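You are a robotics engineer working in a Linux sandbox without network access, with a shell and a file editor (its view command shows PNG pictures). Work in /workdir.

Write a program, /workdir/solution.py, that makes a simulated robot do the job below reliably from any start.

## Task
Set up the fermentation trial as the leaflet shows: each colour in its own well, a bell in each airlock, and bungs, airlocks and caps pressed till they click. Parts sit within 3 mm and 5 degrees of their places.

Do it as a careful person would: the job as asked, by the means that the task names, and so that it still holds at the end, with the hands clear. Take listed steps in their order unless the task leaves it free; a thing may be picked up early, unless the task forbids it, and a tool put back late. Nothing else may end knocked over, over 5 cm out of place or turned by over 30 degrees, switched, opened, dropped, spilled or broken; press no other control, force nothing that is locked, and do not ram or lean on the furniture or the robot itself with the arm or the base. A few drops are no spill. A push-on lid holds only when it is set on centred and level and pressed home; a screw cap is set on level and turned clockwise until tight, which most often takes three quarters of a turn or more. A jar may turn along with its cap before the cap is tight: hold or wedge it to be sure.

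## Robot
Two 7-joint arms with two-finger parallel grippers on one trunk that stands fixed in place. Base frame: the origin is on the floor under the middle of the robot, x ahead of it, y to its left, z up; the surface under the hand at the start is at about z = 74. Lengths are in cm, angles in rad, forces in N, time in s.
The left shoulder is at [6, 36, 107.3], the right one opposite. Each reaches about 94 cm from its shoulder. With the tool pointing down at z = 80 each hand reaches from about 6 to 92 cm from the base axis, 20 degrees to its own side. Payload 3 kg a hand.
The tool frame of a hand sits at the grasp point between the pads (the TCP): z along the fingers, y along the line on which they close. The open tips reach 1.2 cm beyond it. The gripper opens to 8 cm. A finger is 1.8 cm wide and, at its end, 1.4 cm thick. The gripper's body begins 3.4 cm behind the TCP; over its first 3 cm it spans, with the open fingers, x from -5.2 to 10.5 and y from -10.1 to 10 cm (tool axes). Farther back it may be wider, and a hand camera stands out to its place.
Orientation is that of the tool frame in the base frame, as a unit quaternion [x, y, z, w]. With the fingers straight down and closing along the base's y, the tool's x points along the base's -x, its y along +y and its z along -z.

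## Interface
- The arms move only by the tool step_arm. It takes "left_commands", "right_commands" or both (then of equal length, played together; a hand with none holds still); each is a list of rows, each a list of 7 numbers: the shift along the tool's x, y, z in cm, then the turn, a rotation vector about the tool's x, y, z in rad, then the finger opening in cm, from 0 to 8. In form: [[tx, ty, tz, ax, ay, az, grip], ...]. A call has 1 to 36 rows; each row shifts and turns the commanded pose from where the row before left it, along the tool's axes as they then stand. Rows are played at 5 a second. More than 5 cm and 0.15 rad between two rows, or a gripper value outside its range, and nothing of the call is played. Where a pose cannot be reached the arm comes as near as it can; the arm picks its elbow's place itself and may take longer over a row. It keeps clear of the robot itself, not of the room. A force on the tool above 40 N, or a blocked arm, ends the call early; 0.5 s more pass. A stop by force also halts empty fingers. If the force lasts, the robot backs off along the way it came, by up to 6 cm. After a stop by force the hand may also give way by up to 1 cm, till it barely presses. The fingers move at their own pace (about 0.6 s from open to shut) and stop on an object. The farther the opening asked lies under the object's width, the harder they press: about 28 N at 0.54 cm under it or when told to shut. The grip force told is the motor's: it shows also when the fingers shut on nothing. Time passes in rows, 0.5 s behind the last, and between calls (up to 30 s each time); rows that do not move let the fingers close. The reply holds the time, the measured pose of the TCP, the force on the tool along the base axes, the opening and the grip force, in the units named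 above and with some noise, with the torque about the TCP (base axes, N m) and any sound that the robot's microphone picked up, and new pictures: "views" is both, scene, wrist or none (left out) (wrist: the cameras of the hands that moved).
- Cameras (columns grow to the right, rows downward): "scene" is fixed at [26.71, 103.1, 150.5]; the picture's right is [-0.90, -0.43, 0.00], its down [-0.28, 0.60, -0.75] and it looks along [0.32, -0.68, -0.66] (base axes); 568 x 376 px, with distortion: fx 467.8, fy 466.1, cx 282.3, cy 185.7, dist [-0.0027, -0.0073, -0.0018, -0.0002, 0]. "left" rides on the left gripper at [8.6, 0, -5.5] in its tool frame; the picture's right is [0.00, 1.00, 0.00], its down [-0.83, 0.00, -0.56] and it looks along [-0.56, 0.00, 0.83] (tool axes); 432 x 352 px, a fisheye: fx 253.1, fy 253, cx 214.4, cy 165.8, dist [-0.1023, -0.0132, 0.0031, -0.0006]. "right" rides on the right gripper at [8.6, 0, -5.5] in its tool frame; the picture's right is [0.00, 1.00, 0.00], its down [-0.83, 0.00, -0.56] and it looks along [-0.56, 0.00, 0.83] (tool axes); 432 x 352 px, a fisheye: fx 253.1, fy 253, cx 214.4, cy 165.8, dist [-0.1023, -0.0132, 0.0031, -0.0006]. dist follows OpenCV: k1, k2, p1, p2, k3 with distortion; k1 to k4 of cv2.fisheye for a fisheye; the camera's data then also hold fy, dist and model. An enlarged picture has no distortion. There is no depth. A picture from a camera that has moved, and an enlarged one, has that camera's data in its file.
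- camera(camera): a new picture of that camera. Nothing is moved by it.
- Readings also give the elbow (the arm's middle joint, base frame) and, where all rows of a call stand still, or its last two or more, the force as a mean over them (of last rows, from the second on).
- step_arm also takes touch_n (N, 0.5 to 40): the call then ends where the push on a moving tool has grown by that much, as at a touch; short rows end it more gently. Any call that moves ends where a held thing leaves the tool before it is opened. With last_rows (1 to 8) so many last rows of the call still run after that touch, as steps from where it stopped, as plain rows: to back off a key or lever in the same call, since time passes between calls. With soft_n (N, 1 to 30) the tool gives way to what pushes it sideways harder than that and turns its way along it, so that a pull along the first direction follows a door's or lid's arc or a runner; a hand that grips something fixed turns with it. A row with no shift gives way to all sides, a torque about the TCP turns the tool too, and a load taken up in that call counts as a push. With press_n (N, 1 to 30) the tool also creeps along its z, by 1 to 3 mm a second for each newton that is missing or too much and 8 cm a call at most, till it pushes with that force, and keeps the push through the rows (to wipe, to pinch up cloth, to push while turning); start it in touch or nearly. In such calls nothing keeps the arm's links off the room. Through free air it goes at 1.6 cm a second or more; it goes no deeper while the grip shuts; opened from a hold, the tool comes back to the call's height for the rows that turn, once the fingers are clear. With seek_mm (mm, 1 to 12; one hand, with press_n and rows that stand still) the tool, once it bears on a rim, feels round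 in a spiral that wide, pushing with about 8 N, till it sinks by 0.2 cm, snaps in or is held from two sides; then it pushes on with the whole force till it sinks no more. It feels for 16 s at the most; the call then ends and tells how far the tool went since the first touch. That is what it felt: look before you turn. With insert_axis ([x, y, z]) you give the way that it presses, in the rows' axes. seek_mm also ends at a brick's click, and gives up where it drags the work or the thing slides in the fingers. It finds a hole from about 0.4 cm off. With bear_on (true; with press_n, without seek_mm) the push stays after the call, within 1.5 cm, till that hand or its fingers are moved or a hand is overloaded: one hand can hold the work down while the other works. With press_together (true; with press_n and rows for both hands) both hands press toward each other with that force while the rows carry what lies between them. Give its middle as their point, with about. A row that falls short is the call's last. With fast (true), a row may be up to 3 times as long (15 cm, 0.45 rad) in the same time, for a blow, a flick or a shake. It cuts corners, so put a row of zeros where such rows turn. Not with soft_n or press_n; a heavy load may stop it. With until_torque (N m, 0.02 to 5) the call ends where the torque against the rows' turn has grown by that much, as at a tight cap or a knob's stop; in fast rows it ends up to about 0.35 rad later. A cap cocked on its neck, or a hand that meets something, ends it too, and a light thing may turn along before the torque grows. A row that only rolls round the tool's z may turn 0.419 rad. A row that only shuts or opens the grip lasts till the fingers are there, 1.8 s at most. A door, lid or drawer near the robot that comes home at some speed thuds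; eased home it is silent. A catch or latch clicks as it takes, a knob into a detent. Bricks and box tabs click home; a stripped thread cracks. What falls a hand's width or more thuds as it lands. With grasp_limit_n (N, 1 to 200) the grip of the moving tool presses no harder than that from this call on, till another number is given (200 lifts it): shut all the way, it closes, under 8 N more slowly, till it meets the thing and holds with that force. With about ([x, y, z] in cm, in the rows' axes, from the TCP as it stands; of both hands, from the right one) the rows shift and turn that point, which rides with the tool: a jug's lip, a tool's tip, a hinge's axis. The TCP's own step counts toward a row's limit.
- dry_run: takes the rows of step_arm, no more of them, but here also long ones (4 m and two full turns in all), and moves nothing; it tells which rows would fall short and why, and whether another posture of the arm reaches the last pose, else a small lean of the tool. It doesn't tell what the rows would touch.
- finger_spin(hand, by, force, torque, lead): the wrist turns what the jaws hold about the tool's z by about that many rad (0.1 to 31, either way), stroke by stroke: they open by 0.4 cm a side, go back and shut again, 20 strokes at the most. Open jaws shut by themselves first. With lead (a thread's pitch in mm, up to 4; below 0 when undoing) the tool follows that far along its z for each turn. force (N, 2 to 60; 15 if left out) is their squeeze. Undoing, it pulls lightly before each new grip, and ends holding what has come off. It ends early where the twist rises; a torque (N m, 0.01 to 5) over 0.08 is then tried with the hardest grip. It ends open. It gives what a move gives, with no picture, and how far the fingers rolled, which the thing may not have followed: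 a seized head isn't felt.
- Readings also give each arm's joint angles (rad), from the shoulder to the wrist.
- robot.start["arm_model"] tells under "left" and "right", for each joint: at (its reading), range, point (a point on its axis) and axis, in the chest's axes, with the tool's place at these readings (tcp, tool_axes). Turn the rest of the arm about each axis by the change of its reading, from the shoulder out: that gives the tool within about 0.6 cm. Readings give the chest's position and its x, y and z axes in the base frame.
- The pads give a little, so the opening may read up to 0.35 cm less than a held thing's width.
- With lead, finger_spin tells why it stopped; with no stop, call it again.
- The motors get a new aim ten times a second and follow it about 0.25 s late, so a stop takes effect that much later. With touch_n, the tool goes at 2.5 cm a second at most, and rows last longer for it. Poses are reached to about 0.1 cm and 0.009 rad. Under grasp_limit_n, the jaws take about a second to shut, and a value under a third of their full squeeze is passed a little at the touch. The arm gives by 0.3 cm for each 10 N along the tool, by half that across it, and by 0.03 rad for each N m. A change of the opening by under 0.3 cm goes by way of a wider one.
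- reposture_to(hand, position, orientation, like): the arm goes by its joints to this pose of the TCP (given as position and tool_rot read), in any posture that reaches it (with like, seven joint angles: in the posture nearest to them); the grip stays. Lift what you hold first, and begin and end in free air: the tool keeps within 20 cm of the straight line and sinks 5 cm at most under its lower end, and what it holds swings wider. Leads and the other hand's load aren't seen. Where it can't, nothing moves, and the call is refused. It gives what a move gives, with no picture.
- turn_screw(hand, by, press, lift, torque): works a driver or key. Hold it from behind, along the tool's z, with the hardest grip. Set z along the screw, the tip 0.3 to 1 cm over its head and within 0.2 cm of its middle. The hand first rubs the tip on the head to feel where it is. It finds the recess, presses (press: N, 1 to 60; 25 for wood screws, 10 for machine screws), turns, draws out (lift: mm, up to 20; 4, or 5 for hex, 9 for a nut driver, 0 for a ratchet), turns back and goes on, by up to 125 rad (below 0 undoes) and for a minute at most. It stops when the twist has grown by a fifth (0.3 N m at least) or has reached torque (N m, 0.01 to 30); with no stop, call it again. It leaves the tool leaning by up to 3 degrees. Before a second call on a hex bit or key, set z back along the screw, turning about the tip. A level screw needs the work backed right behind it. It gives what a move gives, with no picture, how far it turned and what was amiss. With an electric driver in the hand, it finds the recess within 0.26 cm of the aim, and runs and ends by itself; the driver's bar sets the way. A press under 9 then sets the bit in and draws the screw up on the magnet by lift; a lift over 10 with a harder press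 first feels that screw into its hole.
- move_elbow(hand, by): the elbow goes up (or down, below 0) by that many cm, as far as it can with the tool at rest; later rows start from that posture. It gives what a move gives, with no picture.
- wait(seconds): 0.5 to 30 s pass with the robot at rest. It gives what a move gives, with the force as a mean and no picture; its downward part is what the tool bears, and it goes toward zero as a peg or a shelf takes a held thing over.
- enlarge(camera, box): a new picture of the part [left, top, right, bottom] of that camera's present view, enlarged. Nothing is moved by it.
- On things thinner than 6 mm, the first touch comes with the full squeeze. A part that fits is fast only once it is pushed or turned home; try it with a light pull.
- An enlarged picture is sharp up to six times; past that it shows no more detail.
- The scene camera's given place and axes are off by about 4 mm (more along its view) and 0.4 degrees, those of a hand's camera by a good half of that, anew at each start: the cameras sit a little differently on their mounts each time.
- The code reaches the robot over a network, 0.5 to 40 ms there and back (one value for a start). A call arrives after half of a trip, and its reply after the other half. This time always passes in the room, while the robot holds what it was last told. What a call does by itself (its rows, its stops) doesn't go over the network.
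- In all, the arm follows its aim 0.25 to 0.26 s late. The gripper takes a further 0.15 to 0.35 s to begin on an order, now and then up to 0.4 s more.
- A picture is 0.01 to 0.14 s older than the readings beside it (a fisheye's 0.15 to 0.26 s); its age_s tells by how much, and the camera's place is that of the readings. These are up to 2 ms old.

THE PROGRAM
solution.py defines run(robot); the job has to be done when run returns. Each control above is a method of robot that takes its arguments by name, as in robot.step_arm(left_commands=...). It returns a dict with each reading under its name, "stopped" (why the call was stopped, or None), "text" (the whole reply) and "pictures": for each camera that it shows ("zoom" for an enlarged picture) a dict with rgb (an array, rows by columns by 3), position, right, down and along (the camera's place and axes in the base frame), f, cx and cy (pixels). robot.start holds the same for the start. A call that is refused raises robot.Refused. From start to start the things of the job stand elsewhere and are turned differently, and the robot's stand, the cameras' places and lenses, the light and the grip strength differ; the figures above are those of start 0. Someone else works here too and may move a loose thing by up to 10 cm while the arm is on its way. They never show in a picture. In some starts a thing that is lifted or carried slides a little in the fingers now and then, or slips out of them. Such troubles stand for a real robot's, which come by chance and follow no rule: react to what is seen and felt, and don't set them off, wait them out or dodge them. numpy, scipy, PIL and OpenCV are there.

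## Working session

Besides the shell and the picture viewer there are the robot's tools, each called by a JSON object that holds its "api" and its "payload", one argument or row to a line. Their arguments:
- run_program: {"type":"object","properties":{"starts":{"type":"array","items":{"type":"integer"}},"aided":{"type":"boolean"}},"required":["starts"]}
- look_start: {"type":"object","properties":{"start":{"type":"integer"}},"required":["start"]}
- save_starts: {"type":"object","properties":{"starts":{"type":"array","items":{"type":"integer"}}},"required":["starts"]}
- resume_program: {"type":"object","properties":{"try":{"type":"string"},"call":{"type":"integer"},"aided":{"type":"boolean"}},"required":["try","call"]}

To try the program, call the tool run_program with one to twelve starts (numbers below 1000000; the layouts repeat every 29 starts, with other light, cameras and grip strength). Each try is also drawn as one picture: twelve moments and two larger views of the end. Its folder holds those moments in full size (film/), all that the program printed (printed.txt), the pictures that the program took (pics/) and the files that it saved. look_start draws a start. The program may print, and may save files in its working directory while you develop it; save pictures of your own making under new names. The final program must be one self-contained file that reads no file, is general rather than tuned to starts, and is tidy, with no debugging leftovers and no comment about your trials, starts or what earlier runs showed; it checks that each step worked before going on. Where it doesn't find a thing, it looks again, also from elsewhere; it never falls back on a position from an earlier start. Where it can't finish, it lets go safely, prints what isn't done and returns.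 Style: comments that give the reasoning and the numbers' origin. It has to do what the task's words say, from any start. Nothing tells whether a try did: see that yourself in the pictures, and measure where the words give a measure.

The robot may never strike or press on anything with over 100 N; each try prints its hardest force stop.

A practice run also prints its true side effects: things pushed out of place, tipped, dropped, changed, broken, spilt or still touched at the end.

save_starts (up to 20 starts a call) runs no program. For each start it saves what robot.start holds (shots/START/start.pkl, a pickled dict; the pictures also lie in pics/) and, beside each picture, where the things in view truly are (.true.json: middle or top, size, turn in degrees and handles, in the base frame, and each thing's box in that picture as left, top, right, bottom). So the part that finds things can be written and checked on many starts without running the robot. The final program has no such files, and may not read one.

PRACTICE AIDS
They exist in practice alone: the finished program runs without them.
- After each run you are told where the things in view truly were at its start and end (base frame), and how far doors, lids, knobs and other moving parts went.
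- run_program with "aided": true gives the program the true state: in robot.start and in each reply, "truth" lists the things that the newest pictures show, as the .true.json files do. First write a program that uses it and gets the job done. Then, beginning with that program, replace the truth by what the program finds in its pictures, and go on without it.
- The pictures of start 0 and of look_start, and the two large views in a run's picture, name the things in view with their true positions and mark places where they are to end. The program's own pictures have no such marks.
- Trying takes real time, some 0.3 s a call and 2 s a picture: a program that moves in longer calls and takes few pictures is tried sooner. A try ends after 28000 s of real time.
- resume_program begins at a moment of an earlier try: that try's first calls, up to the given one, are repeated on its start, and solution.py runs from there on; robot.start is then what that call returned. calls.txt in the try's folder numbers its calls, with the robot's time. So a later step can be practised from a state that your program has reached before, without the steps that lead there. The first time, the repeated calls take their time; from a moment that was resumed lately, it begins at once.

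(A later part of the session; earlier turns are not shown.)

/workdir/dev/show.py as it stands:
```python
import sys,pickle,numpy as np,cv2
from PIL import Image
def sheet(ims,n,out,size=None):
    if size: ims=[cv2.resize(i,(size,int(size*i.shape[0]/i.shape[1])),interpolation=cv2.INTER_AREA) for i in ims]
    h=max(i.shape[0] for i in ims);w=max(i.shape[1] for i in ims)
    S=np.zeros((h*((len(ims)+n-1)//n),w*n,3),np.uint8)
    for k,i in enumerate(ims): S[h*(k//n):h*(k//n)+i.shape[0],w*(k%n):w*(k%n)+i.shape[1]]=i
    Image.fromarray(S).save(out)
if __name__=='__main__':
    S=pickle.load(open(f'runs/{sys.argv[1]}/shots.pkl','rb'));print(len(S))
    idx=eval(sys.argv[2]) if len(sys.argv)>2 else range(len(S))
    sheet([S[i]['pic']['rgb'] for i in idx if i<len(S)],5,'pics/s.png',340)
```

```bash
cd /workdir/dev; cat src/55_scene.py; cat src/60_job.py
```

```text
# ---------------------------------------------------------------- what is where

# A slot is a kind of part and the well that it belongs to; STEPS lists them in the leaflet's
# order.  The middle well comes first, while the hand still has room on both sides of it.
STEPS = [[(kind, well) for well in ((1,) if kind == "plate" else (1, 0, 2))] for kind in JOINTS]
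SLOTS = [slot for step in STEPS for slot in step]


class Scene:
    """What is known about the table, and the plans that follow from it."""

    def __init__(self, arms):
        self.arms = arms
        self.table = self.block = None
        self.fixtures = {}      # by kind: things that only have to be kept clear of
        self.loose = []         # parts on the table
        self.seated = {}        # parts in place, by slot
        self.complete = False   # whether the loose parts have been looked for

    def things(self, *but):
        every = [self.block, *self.fixtures.values(), *self.loose, *self.seated.values()]
        return [thing for thing in every if thing and thing not in but]

    def ceiling(self):
        """The level that the tallest loose part reaches, wherever it may have been put meanwhile."""
        tops = [surface(part.solids(), 5.0)[:, 2].max() for part in self.loose]
        return max(tops + [TABLE_Z if self.complete else TABLE_Z + Thing("bottle").height()])

    def obstacles(self):
        return self.things() + [Thing("canopy", pose=shift(z=self.ceiling() - 0.8))]

    def hiding(self, thing):
        """What can hide a thing; an airlock's clear cup hides nothing of the bell in it."""
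        return [other for other in self.things(thing) if (thing.kind, other.kind) != ("bell", "airlock")]

    def suits(self, part, slot):
        return part.kind == slot[0] and (part.kind in ("plate", "bell") or part.colour == self.block.rings[slot[1]])

    def slot_of(self, part):
        return next(slot for slot in SLOTS if slot not in self.seated and self.suits(part, slot))

    def name(self, slot):
        kind, well = slot
        if kind == "plate" or not self.block:
            return f"the {kind}"
        return f"the {kind} of the {COLOUR_NAMES[self.block.rings[well]]} well"

    def base_of(self, slot):
        return self.seated.get((JOINTS[slot[0]].base, slot[1]), self.block)

    def goal(self, slot):
        """The part of this slot as it will sit, built up from what is already there."""
        kind, well = slot
        joint = JOINTS[kind]
        if joint.base == "block":
            origin = (self.block.pose @ shift(x=WELLS[well]))[:3, 3]
        else:
            below = (joint.base, well)
            origin = (self.seated.get(below) or self.goal(below)).pose[:3, 3]
        heading = np.degrees(np.arctan2(self.block.pose[1, 0], self.block.pose[0, 0]))
        colour = {"plate": None, "bell": YELLOW}.get(kind, self.block.rings[well])
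        return Thing(kind, colour, shift(*origin) @ shift(z=joint.height) @ turn("z", heading))

    # ------------------------------------------------------------ finding

    def sharpen(self, thing, views):
        """Improve on the rough place of a big thing that rests level."""
        fit = Fit(thing, views, [0.6, 0.6, 0, 0, 0, 0.03], self.things(thing))
        if fit.support > 0.4:
            thing.pose = fit.pose
        return fit.support > 0.4

    def locate_block(self, views):
        """Find the block, or follow it and all that it carries if it has been moved."""
        before = self.block and self.block.pose
        if self.block and self.sharpen(self.block, views):
            found = self.block
        else:
            found = find_block(views, self.table)
            if not found:
                raise Changed("the block is not in sight")
            self.block = self.block or found
            self.block.pose = found.pose if found.rings == self.block.rings else found.pose @ turn("z", 180)
            self.sharpen(self.block, views)
        for part in self.seated.values():
            part.pose = self.block.pose @ np.linalg.inv(before) @ part.pose

    def count(self, part):
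        """How many parts like this one are accounted for."""
        every = self.things() + [arm.held for arm in self.arms if arm.held]
        return sum((other.kind, other.colour) == (part.kind, part.colour) for other in every)

    def locate_big_things(self, views):
        self.loose, self.complete = [], False
        self.locate_block(views)
        if not self.count(Thing("plate")):
            plate = find_plate(views, [self.block, *self.seated.values()], self.table)
            if plate:
                self.sharpen(plate, views)
                self.loose.append(plate)
                if plate.pose[2, 3] > TABLE_Z + STAND_TOP / 2:
                    self.fixtures["stand"] = Thing("stand", pose=shift(z=-STAND_TOP) @ plate.pose)
        for kind, find in (("leaflet", find_leaflet), ("rack", find_rack)):
            thing = find(views, self.things(self.fixtures.get(kind), self.fixtures.get("rack")), self.table)
            if thing:
                self.fixtures[kind] = thing
                self.sharpen(thing, views)

    def locate(self, views):
        """Find anew all that is neither seated nor held; the big things first, as they hide the small."""
        before = self.loose
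        self.locate_big_things(views)
        # A part that does not show this time is taken to be where it was.
        for part in find_parts(views, self.things(), self.table) + before:
            if self.count(part) < (3 if part.kind == "bell" else 1) and all(
                    norm(part.middle() - other.middle()) > 2 for other in self.loose):
                self.loose.append(part)
        self.complete = True

    # ------------------------------------------------------------ planning

    def at_turn_of(self, slot, part):
        """The other things as they will stand when the slot's turn has come."""
        earlier = [other for step in STEPS[:list(JOINTS).index(slot[0])] for other in step if other not in self.seated]
        gone = [part] + [loose for loose in self.loose if any(self.suits(loose, other) for other in earlier)]
        return self.things(*gone) + [self.goal(other) for other in earlier]

    def release_pose(self, slot, grasp):
        """Where the part is let go: in its seat, but a bell with the fingers just over the airlock's rim."""
        goal = self.goal(slot)
        if goal.kind == "bell":
            lowest = carry(grasp.pose, surface(finger_solids(grasp.width), 2.0))[:, 2].min()
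            goal.pose = shift(z=JOINTS["bell"].entry + 0.15 - lowest) @ goal.pose
        return goal

    def seat_move(self, arm, slot, grasp, things, roll=None):
        """Where the hand has to be to seat a part with this grasp; None if it cannot be."""
        goal = self.release_pose(slot, grasp)
        below = [thing for thing in things if thing.kind in PROFILES and goal.kind != "plate"
                 and norm((thing.pose - goal.pose)[:2, 3]) < 1]
        return best_move(arm, goal, grasp, things, below, roll) if grasp.final else None

    def transfer(self, part, slot, things):
        """The best pick from which the part can be seated directly, or None."""
        return best_transfer(possible_picks(self.arms, part, things, final_only=True),
                             lambda pick: self.seat_move(pick.arm, slot, pick.grasp, things, pick.roll))

    def relay(self, part, picks, slot, lift=0.0):
        """A pick and a free place by way of which the part can reach its slot, or None."""
        things, plans = self.things(part), []
        for count, rest in enumerate(free_places(part, things, self.table)[:80]):
            if len(plans) > 4:
                break
            goal = rest.at(shift(z=lift) @ rest.pose)
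            there = best_transfer(picks, lambda pick: best_move(pick.arm, goal, pick.grasp, things, roll=pick.roll))
            onward = there and self.transfer(rest, slot, self.at_turn_of(slot, part))
            if onward:
                plans.append((there.cost + onward.cost + 0.05 * count, there, rest))
        return min(plans, key=lambda plan: plan[0])[1:] if plans else None


# ---------------------------------------------------------------- the job

ATTEMPTS = 10           # for each step of the leaflet
SURVEY_Z = 108.0        # clears the leaflet, which is the tallest thing


class Job:
    def __init__(self, robot):
        self.sounds = Counter()     # all that the microphone has picked up
        self.arms = [Arm(robot, name, self.sounds) for name in ("left", "right")]
        self.scene = Scene(self.arms)
        self.uncalibrated = list(self.arms)
        self.surveys = 0
        self.oddities = []          # places where a picture showed something that is no part
        self.unheard = 0            # clicks that are missing although every joint was pressed again

    # ------------------------------------------------------------ looking

    def park(self, arm):
        """Out of the other arm's way, and of its camera's."""
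        home = shift(40, 54 * arm.side, 112) @ FINGERS_DOWN
        if norm(arm.tool[:3, 3] - home[:3, 3]) > 2:
            arm.travel(home, self.scene.obstacles())

    def engage(self, arm):
        for other in self.arms:
            if other is not arm:
                self.park(other)

    def tour(self, arm, tools, take):
        """A picture from each of the poses that the arm can get to."""
        self.engage(arm)
        views = []
        for tool in tools:
            if arm.route(tool, self.scene.obstacles()):
                arm.travel(tool, self.scene.obstacles(), grip=None if arm.held else 8.0)
                arm.settle()
                views.append(take())
        return views

    def survey_views(self):
        """Pictures of the whole table; every other survey looks from other places and sides."""
        again = self.surveys % 2
        self.surveys += 1
        views = []
        for arm, lanes in zip(self.arms, ((52, 18), (-38, -8))):
            stations = [(36, 0, 0), (56, 0, 0), (74, 0, -15)]      # x, heading and tilt
            if again:
                stations = [(46, 0, 0), (64, -120 * arm.side, 20), (76, -120 * arm.side, 20)]
            tools = [shift(x, lane + 6 * again * arm.side, SURVEY_Z) @ turn("z", heading) @ leaning(0, tilt)
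                     for lane, order in zip(lanes, (stations, stations[::-1])) for x, heading, tilt in order]
            views += self.tour(arm, tools, arm.look)
        return views

    def calibrate(self, arm):
        """Find the camera's error on its mount from views of the block's rings from all sides."""
        block = self.scene.block
        tools = np.array([block.pose @ turn("z", spin) @ leaning(BLOCK_TOP, tilt) @ shift(*(-CAMERA_PLACE - far * CAMERA_SIGHT))
                          for spin in range(0, 360, 15) for tilt, far in ((-20, 34), (0, 26), (25, 24), (50, 26))])
        posture = postures(arm.side, tools)
        usable = (posture.strain < 1.5) & (arm_clearance(tools, posture, self.scene.obstacles()) > 2.5)
        tools, rolls = tools[usable], posture.roll[usable]
        chosen = [np.abs(rolls).argmin()]
        while len(chosen) < 6:      # each as unlike the others as can be
            chosen.append(np.min([norm(rotation_vector(np.linalg.inv(tools[i]) @ tools)) for i in chosen], 0).argmax())
        rings = carry(block.pose, edges_of(block, None)[:, :3])
        views = self.tour(arm, tools[sorted(chosen, key=lambda i: rolls[i])], lambda: arm.zoom(rings, 1.0))
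        fit = Fit(block, views, [0.5, 0.5, 0.1, 0.002, 0.002, 0.03], camera=arm.camera)
        if len(views) < 4 or fit.support < 0.8:
            arm.camera.correction = np.eye(4)
            raise Changed(f"the {arm.name} camera could not be calibrated on the block")
        block.pose = fit.pose

    def survey(self):
        scene = self.scene
        views = self.survey_views()
        if self.uncalibrated:
            for arm in self.arms:
                arm.camera.balance([view for view in views if view.camera is arm.camera])
            scene.table = Table(views)
            scene.locate_big_things(views)
            while self.uncalibrated:
                self.calibrate(self.uncalibrated[-1])
                self.uncalibrated.pop()
        scene.locate(views)

    def check_surroundings(self, arm):
        """Raise Changed if the hand camera shows something where the table should be bare."""
        view = arm.look()
        for centre, _, counts in patches(view, view.labels(self.scene.things(), self.scene.table)):
            place = view.ground(centre, TABLE_Z)
            shadow = counts[DARK] > 0.7 * counts.sum()
            if not shadow and norm(place - arm.tool[:3, 3]) < 35 and all(norm(place - old) > 4 for old in self.oddities):
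                self.oddities.append(place)
                raise Changed(f"something unknown lies near {place[:2].round()}")

    def measure(self, arm, thing, spread, others, frame=None, near=None):
        """Fit a thing in an enlarged picture of it, or of its edges within near = (point, distance)."""
        points = visible_edges(thing, arm.view_from(arm.tool), others)[:, :3]
        if near:
            points = points[norm(points - near[0]) < near[1]]
        if len(points) < 8:
            points = thing.middle()[None]
        return Fit(thing, [arm.zoom(points, 0.4 + 1.5 * max(spread[:3]))], spread, others, frame)

    def measure_held(self, arm):
        """Parts can slide between the pads, and swing about the line on which they close.

        Returns whether the part is held so differently that the plan has to be made anew.
        """
        snug, slack = [0.15, 0.1, 0.15, 0.005, 0.02, 0.005], [0.5, 0.1, 0.5, 0.005, 0.09, 0.005]
        fit = self.measure(arm, arm.load(), snug, [], arm.tool)
        slid = Fit(arm.load(), fit.views, slack, frame=arm.tool)
        if slid.support > fit.support + 0.08:
            fit = slid
        if fit.support < 0.65:
            views = [arm.look()]
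            swung = [Fit(arm.held.at(arm.tool @ turn("y", angle) @ arm.held.pose), views, slack, frame=arm.tool)
                     for angle in range(-90, 91, 10)]
            rough = max(swung, key=lambda fit: fit.support * min(fit.samples, 60))
            fit = max(fit, self.measure(arm, rough.thing, snug, [], arm.tool), key=lambda fit: fit.support)
        if fit.support < 0.45:
            raise Trouble(f"the {arm.held} cannot be made out in the fingers")
        change = np.linalg.inv(arm.load().pose) @ fit.pose
        arm.held.pose = np.linalg.inv(arm.tool) @ fit.pose
        if arm.held.kind == "plate" and arm.grasp.final:
            # The block is too far off to share the camera's error at the fingers, and these centre the plate.
            arm.held.pose[1, 3] = 0
        return norm(change[:3, 3]) > 0.8 or norm(rotation_vector(change)) > 0.1

    # ------------------------------------------------------------ picking up and putting down

    def hover(self, arm, tool, grip=None):
< truncated lines 297-323 >
...      raise Changed(f"the {part} is not where it was seen")
        tool = fit.pose @ np.linalg.inv(part.pose) @ move.tool
        part.pose = fit.pose
        if np.isinf(rate_tools(arm, part, grasp, (shift(z=0.05) @ tool)[None], others)[0][0]):
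            raise Trouble(f"seen from close by, the {part} needs another grasp")
        self.scene.loose.remove(part)
        self.grip(arm, part, grasp, tool)
        # The fingers centre and square the part; along them it stays as it was.
        miss = np.linalg.inv(arm.tool) @ tool
        arm.held = part.at(motion(miss[:3, 3] * [1, 0, 1], rotation_vector(miss) * [0, 1, 0]) @ np.linalg.inv(tool) @ part.pose)
        arm.grasp = grasp
        if arm.rise(HOVER) or not arm.holding():
            raise Changed(f"the {part} did not come up with the hand")

    @staticmethod
    def held_grasp(arm):
        return arm.grasp._replace(pose=np.linalg.inv(arm.held.pose))

    @staticmethod
    def let_go(arm):
        arm.set_grip(arm.grasp.opening - 0.3)
        arm.held = None
        arm.rise(HOVER)

    def set_down(self, arm):
        """Put the held part on open table, from where it can be taken to its seat."""
        scene, part = self.scene, arm.load()
        # Fingers that end flush with the part may come down on the table with it.
        grasp = arm.grasp._replace(pose=np.linalg.inv(arm.held.pose))
        plan = scene.relay(part, [Move(0, arm, grasp, None, arm.roll)], scene.slot_of(part), 0.3)
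        if not plan:
            raise Trouble(f"there is no place to put the {part} down")
        move = best_move(arm, plan[1].at(shift(z=0.3) @ plan[1].pose), grasp, scene.things())
        rest = part.at(shift(z=-0.3) @ move.tool @ arm.held.pose)
        self.hover(arm, move.tool)
        if self.measure_held(arm):
            return
        tool = rest.pose @ np.linalg.inv(arm.held.pose)
        arm.move(shift(z=HOVER - 1) @ tool, shift(z=1.0) @ tool, pace=2)
        arm.play([shift(z=-0.5) @ tool], pace=0.15, touch_n=2)
        if arm.tool[2, 3] > tool[2, 3] + 0.5:
            raise Changed(f"the {part} met something over the table")
        self.let_go(arm)
        scene.loose.append(rest)

    # ------------------------------------------------------------ seating

    def sighting(self, arm, tool, base, near):
        """A pose close to tool from which the held part does not hide its seat."""
        aside = unit(tool[:3, 1] * [1, 1, 0])
        ahead = np.cross(UP, aside)
        steps = np.array([a * ahead + b * aside for a in (0, -3, 3, -6, 6)
                          for b in (0, -4, 4, -7, 7, -11, 11, -15, 15)])
        tools = np.array([shift(*step) @ tool for step in steps])
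        posture, things = postures(arm.side, tools), self.scene.things()
        room = np.minimum(arm_clearance(tools, posture, things), clearance(carry(tools, arm.outline()), things))
        merit = np.full(len(tools), -np.inf)
        for i in np.flatnonzero(np.isfinite(posture.strain) & (room > 1.0)):
            hiding = self.scene.hiding(base) + [arm.held.at(tools[i] @ arm.held.pose)]
            points = visible_edges(base, arm.view_from(tools[i]), hiding)[:, :3]
            merit[i] = (norm(points - near[0]) < near[1]).sum() * (1 - 0.04 * norm(steps[i]))
        return tools[merit.argmax()]

    def seat(self, arm, slot, move):
        """Measure the held part and its seat with the same camera, so that its errors cancel, and join them."""
        scene = self.scene
        joint, base, goal = JOINTS[slot[0]], scene.base_of(slot), scene.goal(slot)
        near = (goal.pose[:3, 3] + joint.entry * UP, 30.0 if goal.kind == "plate" else 5.0)
        spin = np.linalg.inv(goal.pose) @ move.tool @ arm.held.pose
        spin[:3, 3] = 0
        # The block's pins stand higher than the wells' rims.
        height = max(joint.entry + 4, scene.ceiling() + 1 - goal.pose[2, 3])
        over = shift(z=height) @ goal.pose @ spin @ np.linalg.inv(arm.held.pose)
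        self.engage(arm)
        arm.travel(self.sighting(arm, over, base, near), scene.obstacles())
        arm.settle()
        if self.measure_held(arm):
            return
        fit = self.measure(arm, base, [0.15, 0.15, 0.02, 0.002, 0.002, 0.003 * (base is scene.block)],
                           scene.hiding(base) + [arm.load()], near=near)
        if fit.samples >= 20:       # else too little of it shows to improve on what is known
            if fit.support < 0.4:
                raise Changed(f"the {base} is not where it was")
            base.pose = fit.pose
        self.lower(arm, slot, scene.release_pose(slot, self.held_grasp(arm)).pose @ spin @ np.linalg.inv(arm.held.pose))
        self.let_go(arm)
        self.confirm(arm, slot)

    def lower(self, arm, slot, tool):
        """Lower the held part by touch until it is home, which it is with the hand at tool."""
        joint = JOINTS[slot[0]]
        entry = 1.6 if slot[0] == "bell" else joint.entry
        arm.move(shift(z=max(arm.tool[2, 3] - tool[2, 3] - 1, entry + 2)) @ tool, shift(z=entry + 0.6) @ tool, pace=1.5)
        snaps = self.sounds["snap"]
        beyond = 0 if slot[0] == "bell" else 0.3 + 0.1 * joint.touch
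        arm.play([shift(z=-beyond) @ tool], pace=0.2, touch_n=joint.touch)

        def caught():
            """A clicking part meets resistance on its way; the others slide right in."""
            gap = arm.tool[2, 3] - tool[2, 3]
            return self.sounds["snap"] == snaps and gap > (entry - 0.25 if joint.pushes else 0.3)

        if caught() and arm.holding():       # feel for the opening
            arm.play([arm.command] * 3, press_n=8, seek_mm=4, insert_axis=[*map(float, -arm.tool[2, :3])])
        if caught() or not arm.holding():
            raise Trouble(f"{self.scene.name(slot)} did not go in")
        if self.sounds["snap"] == snaps:
            arm.push(joint.pushes)

    def inspect(self, arm, slot):
        """How far the part in this slot stands above its seat; None if none is seen there."""
        goal = self.scene.goal(slot)
        top = goal.middle() + goal.height() / 2 * UP
        arm.settle()
        fit = self.measure(arm, goal, [0.1, 0.1, 0.3, 0.01, 0.01, 0], self.scene.hiding(goal),
                           near=(top, 30.0 if goal.kind == "plate" else 6.0))
        # A bell shows only dimly through the airlock's wall.
        return fit.state[2] if fit.support > (0.25 if goal.kind == "bell" else 0.5) else None

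    def go_over(self, slot):
        """Bring a hand, its fingertips together, to above a slot's part; returns the move down onto it."""
        goal = self.scene.goal(slot)
        # At an opening of 1.2 cm the tips span an airlock's rim.
        grasp = Grasp(leaning(goal.height() + TIP, 0), 1.2, 1.2, 0, True)
        things = self.scene.things()
        moves = [best_move(arm, goal, grasp, things, things) for arm in self.arms if not arm.held]
        if not any(moves):
            raise Trouble(f"no hand can get over {self.scene.name(slot)}")
        move = min(filter(None, moves), key=lambda move: move.cost)
        self.engage(move.arm)
        move.arm.travel(shift(z=HOVER) @ move.tool, self.scene.obstacles() + [goal], grip=6.0)
        return move

    def press_from_above(self, slot):
        """Press on the uppermost part of a stack with the fingertips; returns the arm that did it."""
        move = self.go_over(slot)
        arm = move.arm
        arm.set_grip(move.grasp.opening)
        arm.move(shift(z=2.5) @ move.tool, pace=1.5)
        arm.play([shift(z=-0.6) @ move.tool], pace=0.15, touch_n=2)
        arm.push(JOINTS[slot[0]].pushes)
        arm.rise(HOVER)
        arm.set_grip(6.0)
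        return arm

    def press_from_beside(self, slot):
        """A joint takes only when its own part is pressed, so one that carries others is gripped."""
        part, things = self.scene.seated[slot], self.scene.things()
        stack = [other for (kind, well), other in self.scene.seated.items() if well == slot[1] and kind != "plate"]
        moves = [best_move(arm, part, grasp, things, stack) for arm in self.arms for grasp in side_grasps(part)]
        if not any(moves):
            return
        _, arm, grasp, tool, _ = min(filter(None, moves), key=lambda move: move.cost)
        self.hover(arm, shift(z=3) @ tool, grasp.opening)
        self.grip(arm, part, grasp, tool)
        arm.push(JOINTS[slot[0]].pushes[:2])
        arm.set_grip(grasp.opening)
        arm.rise(HOVER + 3)

    def confirm(self, arm, slot):
        """Count the slot as filled only if the part is seen in its seat."""
        height = self.inspect(arm, slot)
        if height is not None and JOINTS[slot[0]].pushes and height > 0.25:
            height = self.inspect(self.press_from_above(slot), slot)
        if height is None or height > 0.3:
            raise Changed(f"{self.scene.name(slot)} is not seen in its seat")
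        self.scene.seated[slot] = self.scene.goal(slot)

    def clicks_missing(self):
        """A joint snaps as it takes and pops when it comes apart again."""
        joints = sum(bool(JOINTS[kind].pushes) for kind, _ in self.scene.seated)
        return joints - self.sounds["snap"] + self.sounds["pop"] - self.unheard > 0

    def fasten(self):
        """Press the joints again, the likeliest first, until each click is accounted for."""
        seated = self.scene.seated
        slots = [slot for slot in reversed(seated) if JOINTS[slot[0]].pushes]
        if self.sounds["snap"] >= len(slots):       # then one has popped, and the bungs bear most leverage
            last = next(reversed(seated))[1]
            slots.sort(key=lambda slot: (slot[0] != "bung", slot[1] != last))
        for kind, well in slots:
            snaps = self.sounds["snap"]
            buried = kind != "cap" and ({"bung": "airlock", "airlock": "cap"}[kind], well) in seated
            (self.press_from_beside if buried else self.press_from_above)((kind, well))
            if self.sounds["snap"] > snaps:
                return
        self.unheard += 1

    # ------------------------------------------------------------ deciding what to do

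    def relocate(self, part):
        """Move a part to where it is easier to get at; returns whether there was a way to."""
        picks = possible_picks(self.arms, part, self.scene.things(part))
        plan = picks and self.scene.relay(part, picks, self.scene.slot_of(part))
        if plan:
            self.pick(part, plan[0])
            while plan[0].arm.held:
                self.set_down(plan[0].arm)
        return bool(plan)

    def clear_way_to(self, part):
        """Move aside a neighbour that hems the part in."""
        neighbours = sorted(self.scene.loose, key=lambda other: norm(other.middle() - part.middle()))[1:6]
        for count in (1, 2, 3):
            for group in itertools.combinations(neighbours, count):
                if possible_picks(self.arms, part, self.scene.things(part, *group)):
                    return any(self.relocate(other) for other in group)
        return False

    def make_room(self):
        """Fetch now a part that the growing assembly would put out of reach; returns whether it did."""
        for part in self.scene.loose:
            slot = self.scene.slot_of(part)
            later = self.scene.at_turn_of(slot, part)
            # A plate that needs two grasps is best fetched while the wells beside it are empty.
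            fine = self.scene.transfer(part, slot, later) if part.kind == "plate" else possible_picks(self.arms, part, later)
            if not fine and (self.relocate(part) or self.clear_way_to(part)):
                return True
        return False

    def advance(self, slots):
        """One action towards filling one of these slots."""
        scene = self.scene
        for arm in self.arms:
            if arm.held:
                for slot in slots:
                    move = scene.suits(arm.held, slot) and scene.seat_move(arm, slot, self.held_grasp(arm), scene.things())
                    if move:
                        return self.seat(arm, slot, move)
                return self.set_down(arm)
        if self.clicks_missing():
            return self.fasten()
        if not scene.seated and self.make_room():
            return None
        wanted = [(slot, part) for slot in slots for part in scene.loose if scene.suits(part, slot)]
        plans = [(scene.transfer(part, slot, scene.things(part)), slot, part) for slot, part in wanted]
        plans = [(move.cost + 2 * slots.index(slot), part, move) for move, slot, part in plans if move]
        if plans:       # a part that is awkward to get at waits until its neighbours are gone
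            return self.pick(*min(plans, key=lambda plan: plan[0])[1:])
        if any(self.relocate(part) for _, part in wanted) or any(self.clear_way_to(part) for _, part in wanted):
            return None
        if wanted:
            raise Changed(f"no grasp was found for the {wanted[0][1]}")
        # A part that is nowhere on the table may have dropped into its seat.
        return self.confirm(self.go_over(slots[0]).arm, slots[0])

    def recover(self, trouble):
        """Get the hands clear; returns whether the table has to be looked over again."""
        print(f"Trying again: {trouble}.")
        changed = isinstance(trouble, Changed)
        for arm in self.arms:
            if arm.tool[2, 3] < SURVEY_Z - HOVER:
                arm.rise(5)
            if arm.held and not arm.holding():
                print(f"The {arm.held} has slipped out of the fingers.")
                arm.held, changed = None, True
        return changed

    def work(self):
        outdated = True
        for step in STEPS:
            troubles = 0
            while (slots := [slot for slot in step if slot not in self.scene.seated]) or self.clicks_missing():
                try:
                    if outdated:
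                        self.survey()
                        outdated = False
                    self.advance(slots)
                except Trouble as trouble:
                    troubles += 1
                    outdated |= self.recover(trouble) or troubles % 2 == 0
                    if troubles == ATTEMPTS:
                        return

    def finish(self):
        """Put down what is held, take the hands away and tell what is left undone."""
        for arm in self.arms:
            try:
                while arm.held:
                    self.set_down(arm)
                self.park(arm)
            except Trouble as trouble:
                print(f"Stopping here: {trouble}.")
        undone = [self.scene.name(slot) for slot in SLOTS if slot not in self.scene.seated]
        if undone:
            print(f"Not in place: {', '.join(undone)}.")
        if self.unheard or self.clicks_missing():
            print("Not every joint was heard to click.")
        elif not undone:
            print("The trial is set up.")


def run(robot):
    job = Job(robot)
    job.work()
    job.finish()
```

```bash
cd /workdir/dev; sed -n 130,165p src/60_job.py; cat x_log.py; cat cl.sh; cat ed.py; ls ../runs | tail -20; nproc; free -g
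```

```text
            arm.held.pose[1, 3] = 0
        return norm(change[:3, 3]) > 0.8 or norm(rotation_vector(change)) > 0.1

    # ------------------------------------------------------------ picking up and putting down

    def hover(self, arm, tool, grip=None):
        """Go to above a tool pose, still over all loose parts, and see that the way down is free."""
        self.engage(arm)
        lowest = carry(tool, np.vstack([arm.outline(), BODY_POINTS]))[:, 2].min()
        arm.travel(shift(z=max(HOVER, self.scene.ceiling() + 1 - lowest)) @ tool, self.scene.obstacles(), grip)
        arm.settle()
        self.check_surroundings(arm)

    @staticmethod
    def grip(arm, part, grasp, tool):
        """Go down from over the tool pose and shut the fingers on the part."""
        arm.move(shift(z=HOVER - 1) @ tool, pace=2)
        if arm.play([tool], touch_n=4.5) and arm.tool[2, 3] > tool[2, 3] + 0.25:
            raise Changed(f"the hand touched something on its way down to the {part}")
        arm.set_grip(0.0)
        if not -0.5 < arm.opening - grasp.width < 0.4:
            shut = arm.opening
            arm.set_grip(grasp.opening)
            raise Changed(f"the fingers shut to {shut} cm on the {part}")

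    def pick(self, part, move):
        arm, grasp, others = move.arm, move.grasp, self.scene.things(part)
        self.hover(arm, move.tool, grasp.opening)
        twist = 0.03 if part.kind == "plate" else 0.15 * (abs(part.pose[2, 2]) < 0.7)
        fit = self.measure(arm, part, [0.5, 0.5, 0.03, 0.003, 0.003, twist], others)
        if fit.support < 0.55:
            self.scene.loose.remove(part)
            raise Changed(f"the {part} is not where it was seen")
        tool = fit.pose @ np.linalg.inv(part.pose) @ move.tool
        part.pose = fit.pose
        if np.isinf(rate_tools(arm, part, grasp, (shift(z=0.05) @ tool)[None], others)[0][0]):
# ---- development logging (not part of the final program)
import pickle as _pk, time as _time, traceback as _tb
_LOG=[]; _J=[None]
def _t(): return max(a.reply['time_s'] for a in _J[0].arms)
def _pv(v): return dict(pic={k:x for k,x in v.picture.items()},tool=v.tool,arm=[a.name for a in _J[0].arms if a.camera is v.camera][0],opening=v.opening_,corr=v.camera.correction,gain=v.camera.gain)
_vi=View.__init__
def _vinit(s,picture,camera,tool,opening,load=()): _vi(s,picture,camera,tool,opening,load); s.opening_=opening
View.__init__=_vinit
def _pt(t): return dict(kind=t.kind,colour=t.colour,pose=t.pose,rings=t.rings)
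_fi=Fit.__init__
def _finit(s,thing,views,spread,others=(),frame=None,camera=None):
    _fi(s,thing,views,spread,others,frame,camera)
    who=_tb.extract_stack(limit=4); who=who[-3].name if who[-2].name=='measure' else who[-2].name
    if who!='sharpen' or s.support<.6: print(f'  [{len(_LOG)}] t{_t():.0f} {who} {thing} sup {s.support:.2f}/{s.samples} d {s.state[:3].round(2)} r {s.state[3:6].round(3)} at {s.thing.middle().round(2)}'+(f' cam {s.state[6:].round(3)}' if camera else ''))
    _LOG.append(dict(type='fit',who=who,thing=_pt(thing),views=[_pv(v) for v in views] if who!='sharpen' else [],spread=spread,others=[_pt(o) for o in others],frame=frame,pose=s.pose,support=s.support,t=_t()))
Fit.__init__=_finit
_lo=Scene.locate
def _locate(s,views,*a,**k):
    _lo(s,views,*a,**k)
    print(f' [{len(_LOG)}] LOCATE',len(s.loose),' | '.join(f'{p} {p.middle()[:2].round(1)} {p.score:.2f}'+('' if p.pose[2,2]>.9 else f' axis{p.pose[:3,2].round(1)}') for p in s.loose))
    _LOG.append(dict(type='locate',views=[_pv(v) for v in views],things=[_pt(o) for o in s.things()],seated={k:_pt(v) for k,v in s.seated.items()}))
Scene.locate=_locate
_lk=Arm.look
def _look(s):
    v=_lk(s)
    if _tb.extract_stack(limit=2)[0].name!='tour': _LOG.append(dict(type='look',views=[_pv(v)],things=[_pt(o) for o in _J[0].scene.things()],t=_t()))
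    return v
Arm.look=_look
_pl=Arm.play
def _play(s,poses,pace=4.8,**o):
    r=_pl(s,poses,pace,**o); rep=s.reply
    if o or r or rep.get('heard'): print(f'    t{_t():.0f} {s.name} {({k:v for k,v in o.items() if k!="insert_axis"})} left {(poses[-1][:3,3]-s.tool[:3,3]).round(2)} F {rep[s.name+"_contact_force"]} open {s.opening} heard {rep.get("heard")} stop {str(r)[:110]}')
    if not r and norm(poses[-1][:3,3]-s.tool[:3,3])>0.6 and not o: print('    SHORT',s.name,'aim',poses[-1][:3,3].round(1),'pred',postures(s.side,s.tool[None]),[l for l in rep['text'].split('\n') if 'reach' in l or 'stopped' in l],rep[s.name+'_joint angles'])
    return r
Arm.play=_play
_pi=Job.pick
def _pick(s,part,move):
    g=move.grasp; print(f'PICK t{_t():.0f} {part} at {part.middle().round(1)} {move.arm.name} cost {move.cost:.1f} tilt {np.degrees(np.arctan2(g.pose[2,0],-g.pose[2,2])):.0f} off {g.pose[:2,3].round(2)} final {g.final} roll {move.roll:.1f}')
    _pi(s,part,move); print('    grip',move.arm.opening)
Job.pick=_pick
for _n in ('press_from_above','press_from_beside'):
    def _w(f,n):
        def g(s,slot): print(f'PRESS t{_t():.0f}',n,slot,dict(s.sounds)); return f(s,slot)
        return g
    setattr(Job,_n,_w(getattr(Job,_n),_n))
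_ji=Job.__init__
def _jinit(s,robot): _J[0]=s; _ji(s,robot)
Job.__init__=_jinit
_run=run
def run(robot):
    np.set_printoptions(suppress=True,linewidth=250); t=_time.process_time()
    try: _run(robot)
    except Exception: print(_tb.format_exc()[-1500:])
    finally:
        for e in _LOG:
            for v in e['views']:
                if not isinstance(v['pic']['rgb'],bytes): v['pic']['rgb']=cv2.imencode('.jpg',v['pic']['rgb'],[1,97,cv2.IMWRITE_JPEG_SAMPLING_FACTOR,cv2.IMWRITE_JPEG_SAMPLING_FACTOR_444])[1].tobytes()
        _pk.dump(_LOG,open('log.pkl','wb'))
        print('\n'*3+'.'*1500)
        print('END seated',len(_J[0].scene.seated),'cpu',round(_time.process_time()-t))

ATTEMPTS=4
_rc=Job.recover
def _recover(s,tr):
    print(f'Trouble t{_t():.0f}',type(tr).__name__,tr); return _rc(s,tr)
Job.recover=_recover
#!/bin/bash
# condensed log
grep -E '^(PRESS|PICK|Trouble|The |Not |END|  \[|    t|    grip| \[|.*Error|<run)' /workdir/runs/$1*/printed.txt | tr -s ' ' | sed -E 's/stop stopped in row ([0-9]+).*/STOP\1/; s/heard None//; s/stop None//' | cut -c1-${2:-170}
def sub(f,a,b):
    f='/workdir/dev/'+f; s=open(f).read(); assert s.count(a)==1,(f,s.count(a),a); open(f,'w').write(s.replace(a,b))
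def between(f,a,b,new):
    f='/workdir/dev/'+f; s=open(f).read(); assert s.count(a)==1,(f,a); i=s.index(a); j=s.index(b,i) if b else len(s); open(f,'w').write(s[:i]+new+s[j:])
014_start0
015_start0
016_start0
017_start0
018_start14
018_start17
018_start2
018_start9
019_start0
020_start2
020_start9
021_start0
022_start0
023_start0
024_start0
025_start0
026_start35
026_start36
026_start39
026_start46
2
               total        used        free      shared  buff/cache   available
Mem:               3           0           3           0           0           3
Swap:              0           0           0
```

```bash
cd /workdir/dev; cat lib.py; cat t4.py; cat lv.py; cat lo.py; cat x_h.py
```

```text
import glob,pickle,sys,time,numpy as np
from PIL import Image
sys.path.insert(0,'/workdir/dev')
for f in sorted(glob.glob('/workdir/dev/src/*.py')): exec(compile(open(f).read(),f,'exec'))
from show import sheet
def tool_of(read,h): return motion(read[h+'_position'],Rotation.from_quat(read[h+'_tool_rot']).as_rotvec())
def load_views(run,cams=None,balance=True):
    S=pickle.load(open(f'/workdir/runs/{run}/shots.pkl','rb')); cams=cams or {'left':Camera(),'right':Camera()}
    V=[]
    for s in S:
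        if s['cam']=='scene': V.append(None); continue
        v=View(s['pic'],cams[s['cam']],tool_of(s['read'],s['cam']),s['read'][s['cam']+'_opening']); v.shot=s; V.append(v)
    if balance:
        for c in cams.values():
            vs=[v for v in V if v and v.camera is c and v.fisheye]
            if vs: c.balance(vs)
    return V
LC=np.array([(150,128,95),(255,0,0),(0,200,0),(0,0,255),(255,255,0),(230,230,230),(0,0,0),(90,0,90)],np.uint8)
def draw(view,things,others=(),k=1):
    im=np.clip(view.picture['rgb']*view.camera.gain,0,255).astype(np.uint8).copy()
    if k>1: im=cv2.resize(im,None,fx=k,fy=k,interpolation=cv2.INTER_CUBIC)
    for th in things:
        r=visible_edges(th,view,[o for o in others if o is not th])
        for u in view.project(r[:,:3]): cv2.circle(im,tuple(np.rint(((u+.5)*k-.5)*16).astype(int)),16,(255,255,0) if th.kind!='bell' else (255,0,255),-1,cv2.LINE_AA,4)
    return im
def yaw_of(p): return round(float(np.degrees(np.arctan2(p[1,0],p[0,0]))),2)
# offline planning on the surveyed layouts
from lib import *
np.set_printoptions(suppress=True)
class FakeRobot:
    def __init__(s,st): s.start=pickle.load(open(f'/workdir/shots/{st}/start.pkl','rb'))
def getjob(st):
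    job=Job(FakeRobot(st)); V=load_views(f'011_start{st}'); sc=job.scene
    for a in job.arms: a.roll=0
    sc.table=Table(V); sc.locate(V); return job
def desc(m): return m and f'{m.arm.name} cost {m.cost:.1f} tilt {np.degrees(np.arctan2(m.grasp.pose[2,0],-m.grasp.pose[2,2])):.0f} off {m.grasp.pose[:2,3].round(2)} dir {m.tool[:3,2].round(2)}'
def report(job):
    sc=job.scene
    for part in sorted(sc.loose,key=lambda p:list(JOINTS).index(p.kind)):
        t=time.time(); slot=sc.slot_of(part); m=sc.transfer(part,slot,sc.at_turn_of(slot,part)); tag=''
        if not m:
            picks=possible_picks(job.arms,part,sc.things(part)); r=picks and sc.relay(part,picks,slot); m=r and r[0]; tag=f'RELAY {r and r[1].pose[:2,3]} later-picks {len(possible_picks(job.arms,part,sc.at_turn_of(slot,part)))}'
        if tag or m.cost>3: print('  ',part,part.middle().round(),tag,desc(m),f'{time.time()-t:.1f}s')
if __name__=='__main__':
  for st in map(int,sys.argv[1:]):
    job=getjob(st); t=time.time(); print('START',st); report(job); print('   total',round(time.time()-t))
# view log entries: python lv.py RUN i j k ...
from lib import *
def th(d):
    t=Thing(d['kind'],d['colour'],d['pose']); t.rings=d['rings']; return t
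def vw(v):
    c=Camera(); c.correction=v['corr']; c.gain=v['gain']; p=dict(v['pic']); p['rgb']=cv2.imdecode(np.frombuffer(p['rgb'],np.uint8),1)
    return View(p,c,v['tool'],v['opening'])
def log(run): return pickle.load(open(glob.glob(f'/workdir/runs/{run}*/log.pkl')[0],'rb'))
if __name__=='__main__':
    L=log(sys.argv[1]); ims=[]
    for a in sys.argv[2:]:
        i,_,sub=a.partition(':'); e=L[int(i)]
        vs=[vw(v) for v in e['views']]
        if sub: vs=[vs[int(k)] for k in sub.split(',')]
        for v in vs:
            if e['type']=='fit': im=draw(v,[th(e['thing']).at(e['pose'])],[th(o) for o in e['others']])
            else: im=draw(v,[th(o) for o in e['things'] if o['kind'] in PROFILES or o['kind'] in('block','plate','rack','leaflet')])
            cv2.putText(im,a,(5,20),0,.6,(255,255,255),2); ims.append(im)
    n=min(len(ims),3 if len(ims)<=6 else 4); sheet(ims,n,'/workdir/pics/s.png',480 if len(ims)<=6 else 380)
# show a 'look' entry with its labels and unexplained patches
from lv import *
L=log(sys.argv[1]); ims=[]
for a in sys.argv[2:]:
    e=L[int(a)]; v=vw(e['views'][0]); T=[th(o) for o in e['things']]
    lab=v.labels(T); im=draw(v,[t for t in T if t.kind in PROFILES or t.kind in('block','plate','rack')])
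    ims+= [im,LC[lab]]
sheet(ims,2 if len(ims)<=2 else 4,'/workdir/pics/s.png',560 if len(ims)<=2 else 400)
class H:
    def __init__(s,robot,name='left',grip=0.0):
        s.a=Arm.__new__(Arm); a=s.a; a.robot=robot; a.name=name; a.side=1 if name=='left' else -1; a.grip=grip; a.sounds=[]; a.held=None; a._read(robot.start); a.command=a.tool; a.doubt=np.ones(2); s.robot=robot
        np.set_printoptions(suppress=True,linewidth=200)
    def raw(s,tag):
        a=s.a; r=a.reply; print('>>',tag,'t',r['time_s'],a.tool[:3,3].round(2),'F',r[a.name+'_contact_force'],'T',r[a.name+'_wrist_torque'],'open',a.opening,'heard',r.get('heard'),'stop' if r['stopped'] else '')
    def go(s,tag,pose,**k): s.a.play([pose],**k); s.raw(tag)
    def truth(s,key='green'):
        r=s.robot.camera(camera='scene'); print('   truth',[(t['name'][6:],t.get('centre'),t.get('tilt')) for t in r['truth'] if key in t['name'] and t['centre'][2]>79])
    def weigh(s,tag):
        s.a._read(s.robot.wait(seconds=2.0)); s.raw(tag)
```

```bash
cd /workdir/dev; ./cl.sh 026_start35 230 | head -90; ls ../runs/026_start35 ../runs/026_start35/film
```

```text
 [4] t106 calibrate block sup 1.00/1476 d [-0.06 0.08 -0.05] r [-0.001 0. -0.001] at [67.16 5.95 79.85] cam [ 0.065 -0.21 0.412 0.002 -0. -0.005]
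 [5] t155 calibrate block sup 0.99/1476 d [ 0.1 -0.1 0.06] r [-0.001 0. -0.002] at [67.27 5.85 79.91] cam [ 0.061 -0.032 0.421 0. -0.004 0.002]
 [10] LOCATE 16 plate [78.6 6.3] 0.00 | red bung [59. 26.] 0.89 | red cap [ 58.5 -16.3] 0.89 | green cap [ 48. -19.2] 0.85 | yellow bell [47.3 9.2] 0.80 | yellow bell [ 67.5 -17.7] 0.80 | green airlock [55.5 -5.8] 0.79 | yellow be
PICK t155 plate at [78.6 6.3 76. ] left cost 1.6 tilt -5 off [-4.25 -0.04] final False roll 0.4
 [12] t180 pick plate sup 0.99/183 d [ 0.15 -0.01 -0.01] r [0. 0.001 0. ] at [78.71 6.25 75.99]
 t185 left {'touch_n': 4.5} left [-0.02 -0.06 -0.02] F [0.0, 0.3, -0.3] open 6.51  
 grip 4.43
 [14] t196 measure_held plate sup 0.94/140 d [-0.09 -0.08 0.01] r [ 0.002 -0.003 -0.003] at [ 34.1 -12.15 87.15]
 [15] t196 measure_held plate sup 0.94/140 d [-0.09 -0.08 0.01] r [ 0.002 -0.004 -0.003] at [ 34.11 -12.15 87.15]
 t200 left {'touch_n': 2} left [-0.02 0.01 -0.48] F [0.8, 1.0, 3.6] open 4.43  STOP9
PICK t203 red airlock at [ 86.9 -28.3 77.7] right cost 1.5 tilt 15 off [0. 0.] final True roll -3.0
 [17] t249 pick red airlock sup 0.97/155 d [ 0.16 0.14 -0.06] r [-0. 0.006 0. ] at [ 87.03 -28.18 77.61]
 t253 right {'touch_n': 4.5} left [0.15 0.05 0.01] F [0.1, 0.5, -0.6] open 4.98  
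 t257 right {} left [-0.02 0. 0.13] F [-0.2, 0.4, -0.2] open 0.02  STOP5
Trouble t257 Changed the red airlock did not come up with the hand
The red airlock has slipped out of the fingers.
 [22] LOCATE 15 plate [ 33.9 -12. ] 0.00 | red bung [59.1 26.1] 0.87 | red cap [ 58.6 -16.2] 0.87 | green cap [ 47.9 -19.2] 0.83 | green bung [71.6 41.8] 0.82 | blue cap [ 43.1 -36.1] 0.77 | yellow bell [ 67.7 -17.5] 0.77 | blue b
PICK t325 green bottle at [56.3 51.4 79.9] left cost 0.5 tilt -0 off [0. 0.] final True roll -0.4
 [24] t367 pick green bottle sup 0.72/209 d [ 0.13 -0.06 -0.04] r [ 0. -0.001 0. ] at [56.44 51.32 79.83]
 t371 left {'touch_n': 4.5} left [ 0.05 -0.09 -0.04] F [-0.1, 0.3, -0.3] open 4.79  
 grip 3.17
 [25] t381 measure_held green bottle sup 0.85/188 d [-0.07 0.06 -0.04] r [0.007 0.003 0. ] at [69.07 3.48 92.62]
 [26] t381 measure_held green bottle sup 0.86/188 d [-0.07 0.06 -0.04] r [0.007 0.004 0. ] at [69.07 3.48 92.62]
 [27] t381 seat block sup 1.00/105 d [ 0.05 -0.07 -0.03] r [ 0.001 0. -0.002] at [67.28 5.84 79.88]
 t388 left {'touch_n': 4} left [-0.08 0.06 -0.71] F [0.0, 0.5, -0.4] open 3.17  STOP17
 [28] t392 inspect green bottle sup 0.75/100 d [ 0.04 -0.03 0.03] r [-0.006 -0.003 -0. ] at [67.32 5.81 80.68]
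PICK t392 blue bottle at [51. 41.4 79.9] left cost 0.6 tilt -0 off [0. 0.] final True roll -0.3
 [30] t402 pick blue bottle sup 0.78/208 d [ 0.06 -0.12 -0.02] r [-0.001 -0.001 -0. ] at [51.07 41.27 79.85]
 t406 left {'touch_n': 4.5} left [ 0.14 -0.02 0.1 ] F [-0.6, 0.3, -0.4] open 4.83  
 grip 3.12
 [31] t415 measure_held blue bottle sup 0.87/188 d [-0.05 0.07 -0.06] r [ 0.003 0.005 -0. ] at [71.14 -4.72 92.65]
 [32] t415 measure_held blue bottle sup 0.88/188 d [-0.05 0.07 -0.06] r [ 0.003 0.005 -0. ] at [71.13 -4.72 92.65]
 [33] t415 seat block sup 1.00/103 d [-0. 0. 0.01] r [-0.001 0. 0. ] at [67.28 5.85 79.89]
 t422 left {'touch_n': 4} left [-0.05 -0.03 -0.71] F [0.1, 0.5, 0.2] open 3.11  STOP17
 [34] t426 inspect blue bottle sup 0.75/100 d [ 0.02 0.08 -0.01] r [-0.012 -0.004 0. ] at [66.65 -2.56 80.66]
PICK t426 red bottle at [70.5 34.7 79.9] left cost 0.5 tilt -0 off [0. 0.] final True roll -0.6
 [36] t434 pick red bottle sup 0.79/210 d [ 0.17 -0.04 -0.02] r [-0. -0. 0.] at [70.71 34.68 79.85]
 t438 left {'touch_n': 4.5} left [ 0.06 0.06 -0.07] F [-0.1, -0.5, -0.1] open 4.85  
 grip 3.13
 [37] t447 measure_held red bottle sup 0.71/191 d [ 0.01 0.08 -0.03] r [ 0.003 0.009 -0. ] at [72.3 11.99 88.36]
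 [38] t447 measure_held red bottle sup 0.71/191 d [ 0.01 0.08 -0.03] r [ 0.003 0.009 -0. ] at [72.3 11.99 88.36]
 [39] t447 seat block sup 1.00/89 d [-0.03 0.02 -0.01] r [-0. 0. -0.001] at [67.25 5.87 79.88]
 t453 left {'touch_n': 4} left [-0.04 0.07 -0.72] F [-0.3, 0.0, -1.0] open 3.13  STOP16
 [40] t457 inspect red bottle sup 0.73/107 d [ 0.05 -0.14 -0.06] r [-0.008 0.004 -0. ] at [67.95 14.2 80.59]
PICK t457 plate at [ 33.9 -12. 74.4] left cost 0.9 tilt -0 off [0. 0.] final True roll -0.5
 [42] t466 pick plate sup 0.85/168 d [ 0.16 -0.13 -0. ] r [0.001 0. 0.01 ] at [ 34.06 -12.15 74.4 ]
 t470 left {'touch_n': 4.5} left [0.05 0.04 0.04] F [0.0, 0.8, -0.7] open 7.34  
 grip 5.45
 [43] t478 measure_held plate sup 0.88/105 d [-0.06 0.04 -0.03] r [-0.001 0.002 0.002] at [52.32 7.12 90.99]
 [44] t478 measure_held plate sup 0.87/106 d [-0.06 0.04 -0.03] r [-0.001 0.002 0.002] at [52.32 7.12 90.99]
 [45] t478 seat block sup 1.00/151 d [ 0.03 -0.04 0.01] r [ 0. -0. -0.001] at [67.28 5.83 79.89]
 t485 left {'touch_n': 7} left [ 0. 0.08 -2.62] F [-0.7, -0.6, -1.8] open 5.45  STOP12
 t497 left {'press_n': 8, 'seek_mm': 4} left [0.02 0. 1.68] F [0.5, 0.0, -0.3] open 5.45  STOP3
 [46] t501 inspect plate sup 0.98/129 d [0.05 0.09 0.05] r [ 0.001 -0.005 -0. ] at [67.33 5.92 84.24]
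PICK t501 green bung at [71.6 41.8 75.6] left cost 0.4 tilt -0 off [0. 0.] final True roll -1.1
 [48] t513 pick green bung sup 0.92/63 d [ 0. -0.1 -0.01] r [-0. 0. 0.] at [71.63 41.74 75.54]
 t517 left {'touch_n': 4.5} left [ 0.15 -0.03 0.02] F [-0.5, 0.0, 0.2] open 4.96  
 grip 3.12
 [49] t526 measure_held green bung sup 0.88/49 d [0.05 0.06 0.01] r [ 0.001 -0.007 -0. ] at [67.41 5.75 91.97]
 [50] t526 measure_held green bung sup 0.86/49 d [0.05 0.06 0.01] r [ 0.001 -0.008 -0. ] at [67.41 5.75 91.97]
 [51] t526 seat green bottle sup 0.77/39 d [ 0.06 -0. 0. ] r [ 0. 0. -0.] at [67.34 5.84 80.66]
 t530 left {'touch_n': 5} left [-0.01 0.07 -0.86] F [0.1, 0.0, -1.6] open 3.11 heard snap STOP15
 [52] t535 inspect green bung sup 1.00/54 d [-0.01 0.06 0.06] r [ 0.001 0.001 -0. ] at [67.33 5.9 86.54]
PICK t535 blue bung at [53.2 5.4 75.6] left cost 0.6 tilt -0 off [0. 0.] final True roll -0.0
 [54] t545 pick blue bung sup 0.92/63 d [0.2 0.02 0.01] r [-0. 0. -0.] at [53.42 5.43 75.56]
 t549 left {'touch_n': 4.5} left [-0.16 -0.05 -0.1 ] F [-0.5, -0.5, 0.5] open 5.02  
 grip 3.16
 [55] t557 measure_held blue bung sup 0.82/50 d [0.08 0.02 0.02] r [ 0.001 -0.007 0. ] at [66.57 -2.58 91.94]
 [56] t557 measure_held blue bung sup 0.82/50 d [0.09 0.02 0.02] r [ 0.001 -0.008 0. ] at [66.57 -2.58 91.94]
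 [57] t557 seat blue bottle sup 0.74/38 d [-0.03 0.15 0. ] r [-0. 0. -0.] at [66.6 -2.49 80.68]
 t562 left {'touch_n': 5} left [-0.07 0.07 -0.85] F [-0.1, 0.1, -0.1] open 3.16 heard snap STOP14
 [58] t566 inspect blue bung sup 1.00/54 d [-0. -0.08 0.06] r [-0. -0. 0.] at [66.59 -2.57 86.56]
PICK t566 red bung at [59.1 26.1 75.6] left cost 0.6 tilt -0 off [0. 0.] final True roll -0.3
 [60] t574 pick red bung sup 0.94/63 d [ 0.03 -0.09 -0.01] r [ 0.001 -0. 0. ] at [59.09 26.06 75.54]
 t578 left {'touch_n': 4.5} left [-0.03 -0.06 -0.08] F [0.3, -1.0, 0.9] open 5.0  
 grip 3.15
 [61] t586 measure_held red bung sup 0.80/49 d [-0.01 0.02 0.01] r [-0.001 -0.003 -0. ] at [67.91 14.2 92. ]
 [62] t586 measure_held red bung sup 0.80/49 d [-0.01 0.02 0.01] r [-0.001 -0.003 -0. ] at [67.91 14.2 92. ]
 [63] t586 seat red bottle sup 0.71/38 d [ 0.04 -0.07 0.01] r [ 0. 0. -0.] at [67.94 14.26 80.66]
 t590 left {'touch_n': 5} left [-0.02 -0.01 -0.85] F [0.2, -0.5, -0.3] open 3.15 heard snap STOP13
 [64] t594 inspect red bung sup 1.00/54 d [-0.09 0.03 0.08] r [ 0. -0.001 -0. ] at [67.85 14.3 86.57]
PICK t594 green airlock at [55.4 -5.7 77.7] right cost 0.8 tilt -0 off [0. 0.] final True roll 0.2
 [66] t610 pick green airlock sup 0.97/155 d [ 0.04 0.04 -0.12] r [ 0.001 -0.005 0. ] at [55.49 -5.66 77.56]
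 t614 right {'touch_n': 4.5} left [ 0.08 -0.07 -0.07] F [-0.9, -0.5, -0.3] open 5.0  
 t618 right {} left [-0.04 -0.1 0.09] F [0.6, 0.2, -0.1] open 0.01  STOP5
Trouble t618 Changed the green airlock did not come up with the hand
The green airlock has slipped out of the fingers.
 [70] LOCATE 8 red cap [ 58.5 -16.3] 0.88 | green cap [ 48. -19.3] 0.85 | yellow bell [ 71.5 -38.2] 0.79 | yellow bell [47.2 9.3] 0.79 | green airlock [55.3 -5.6] 0.79 | yellow bell [ 67.4 -17.6] 0.78 | blue cap [ 43.1 -36.2] 0.75
PICK t680 green airlock at [55.3 -5.6 77.7] right cost 0.7 tilt -0 off [0. 0.] final True roll 0.7
 [72] t700 pick green airlock sup 0.98/155 d [ 0.14 0.06 -0.11] r [-0.002 -0.005 0. ] at [55.48 -5.59 77.56]
../runs/026_start35:
calls.txt
film
film.png
log.pkl
pics
printed.txt
solution.py

../runs/026_start35/film:
00_0s.png
01_25s.png
02_56s.png
03_94s.png
04_123s.png
05_177s.png
06_268s.png
07_359s.png
08_445s.png
09_552s.png
10_752s.png
11_942s.png
```

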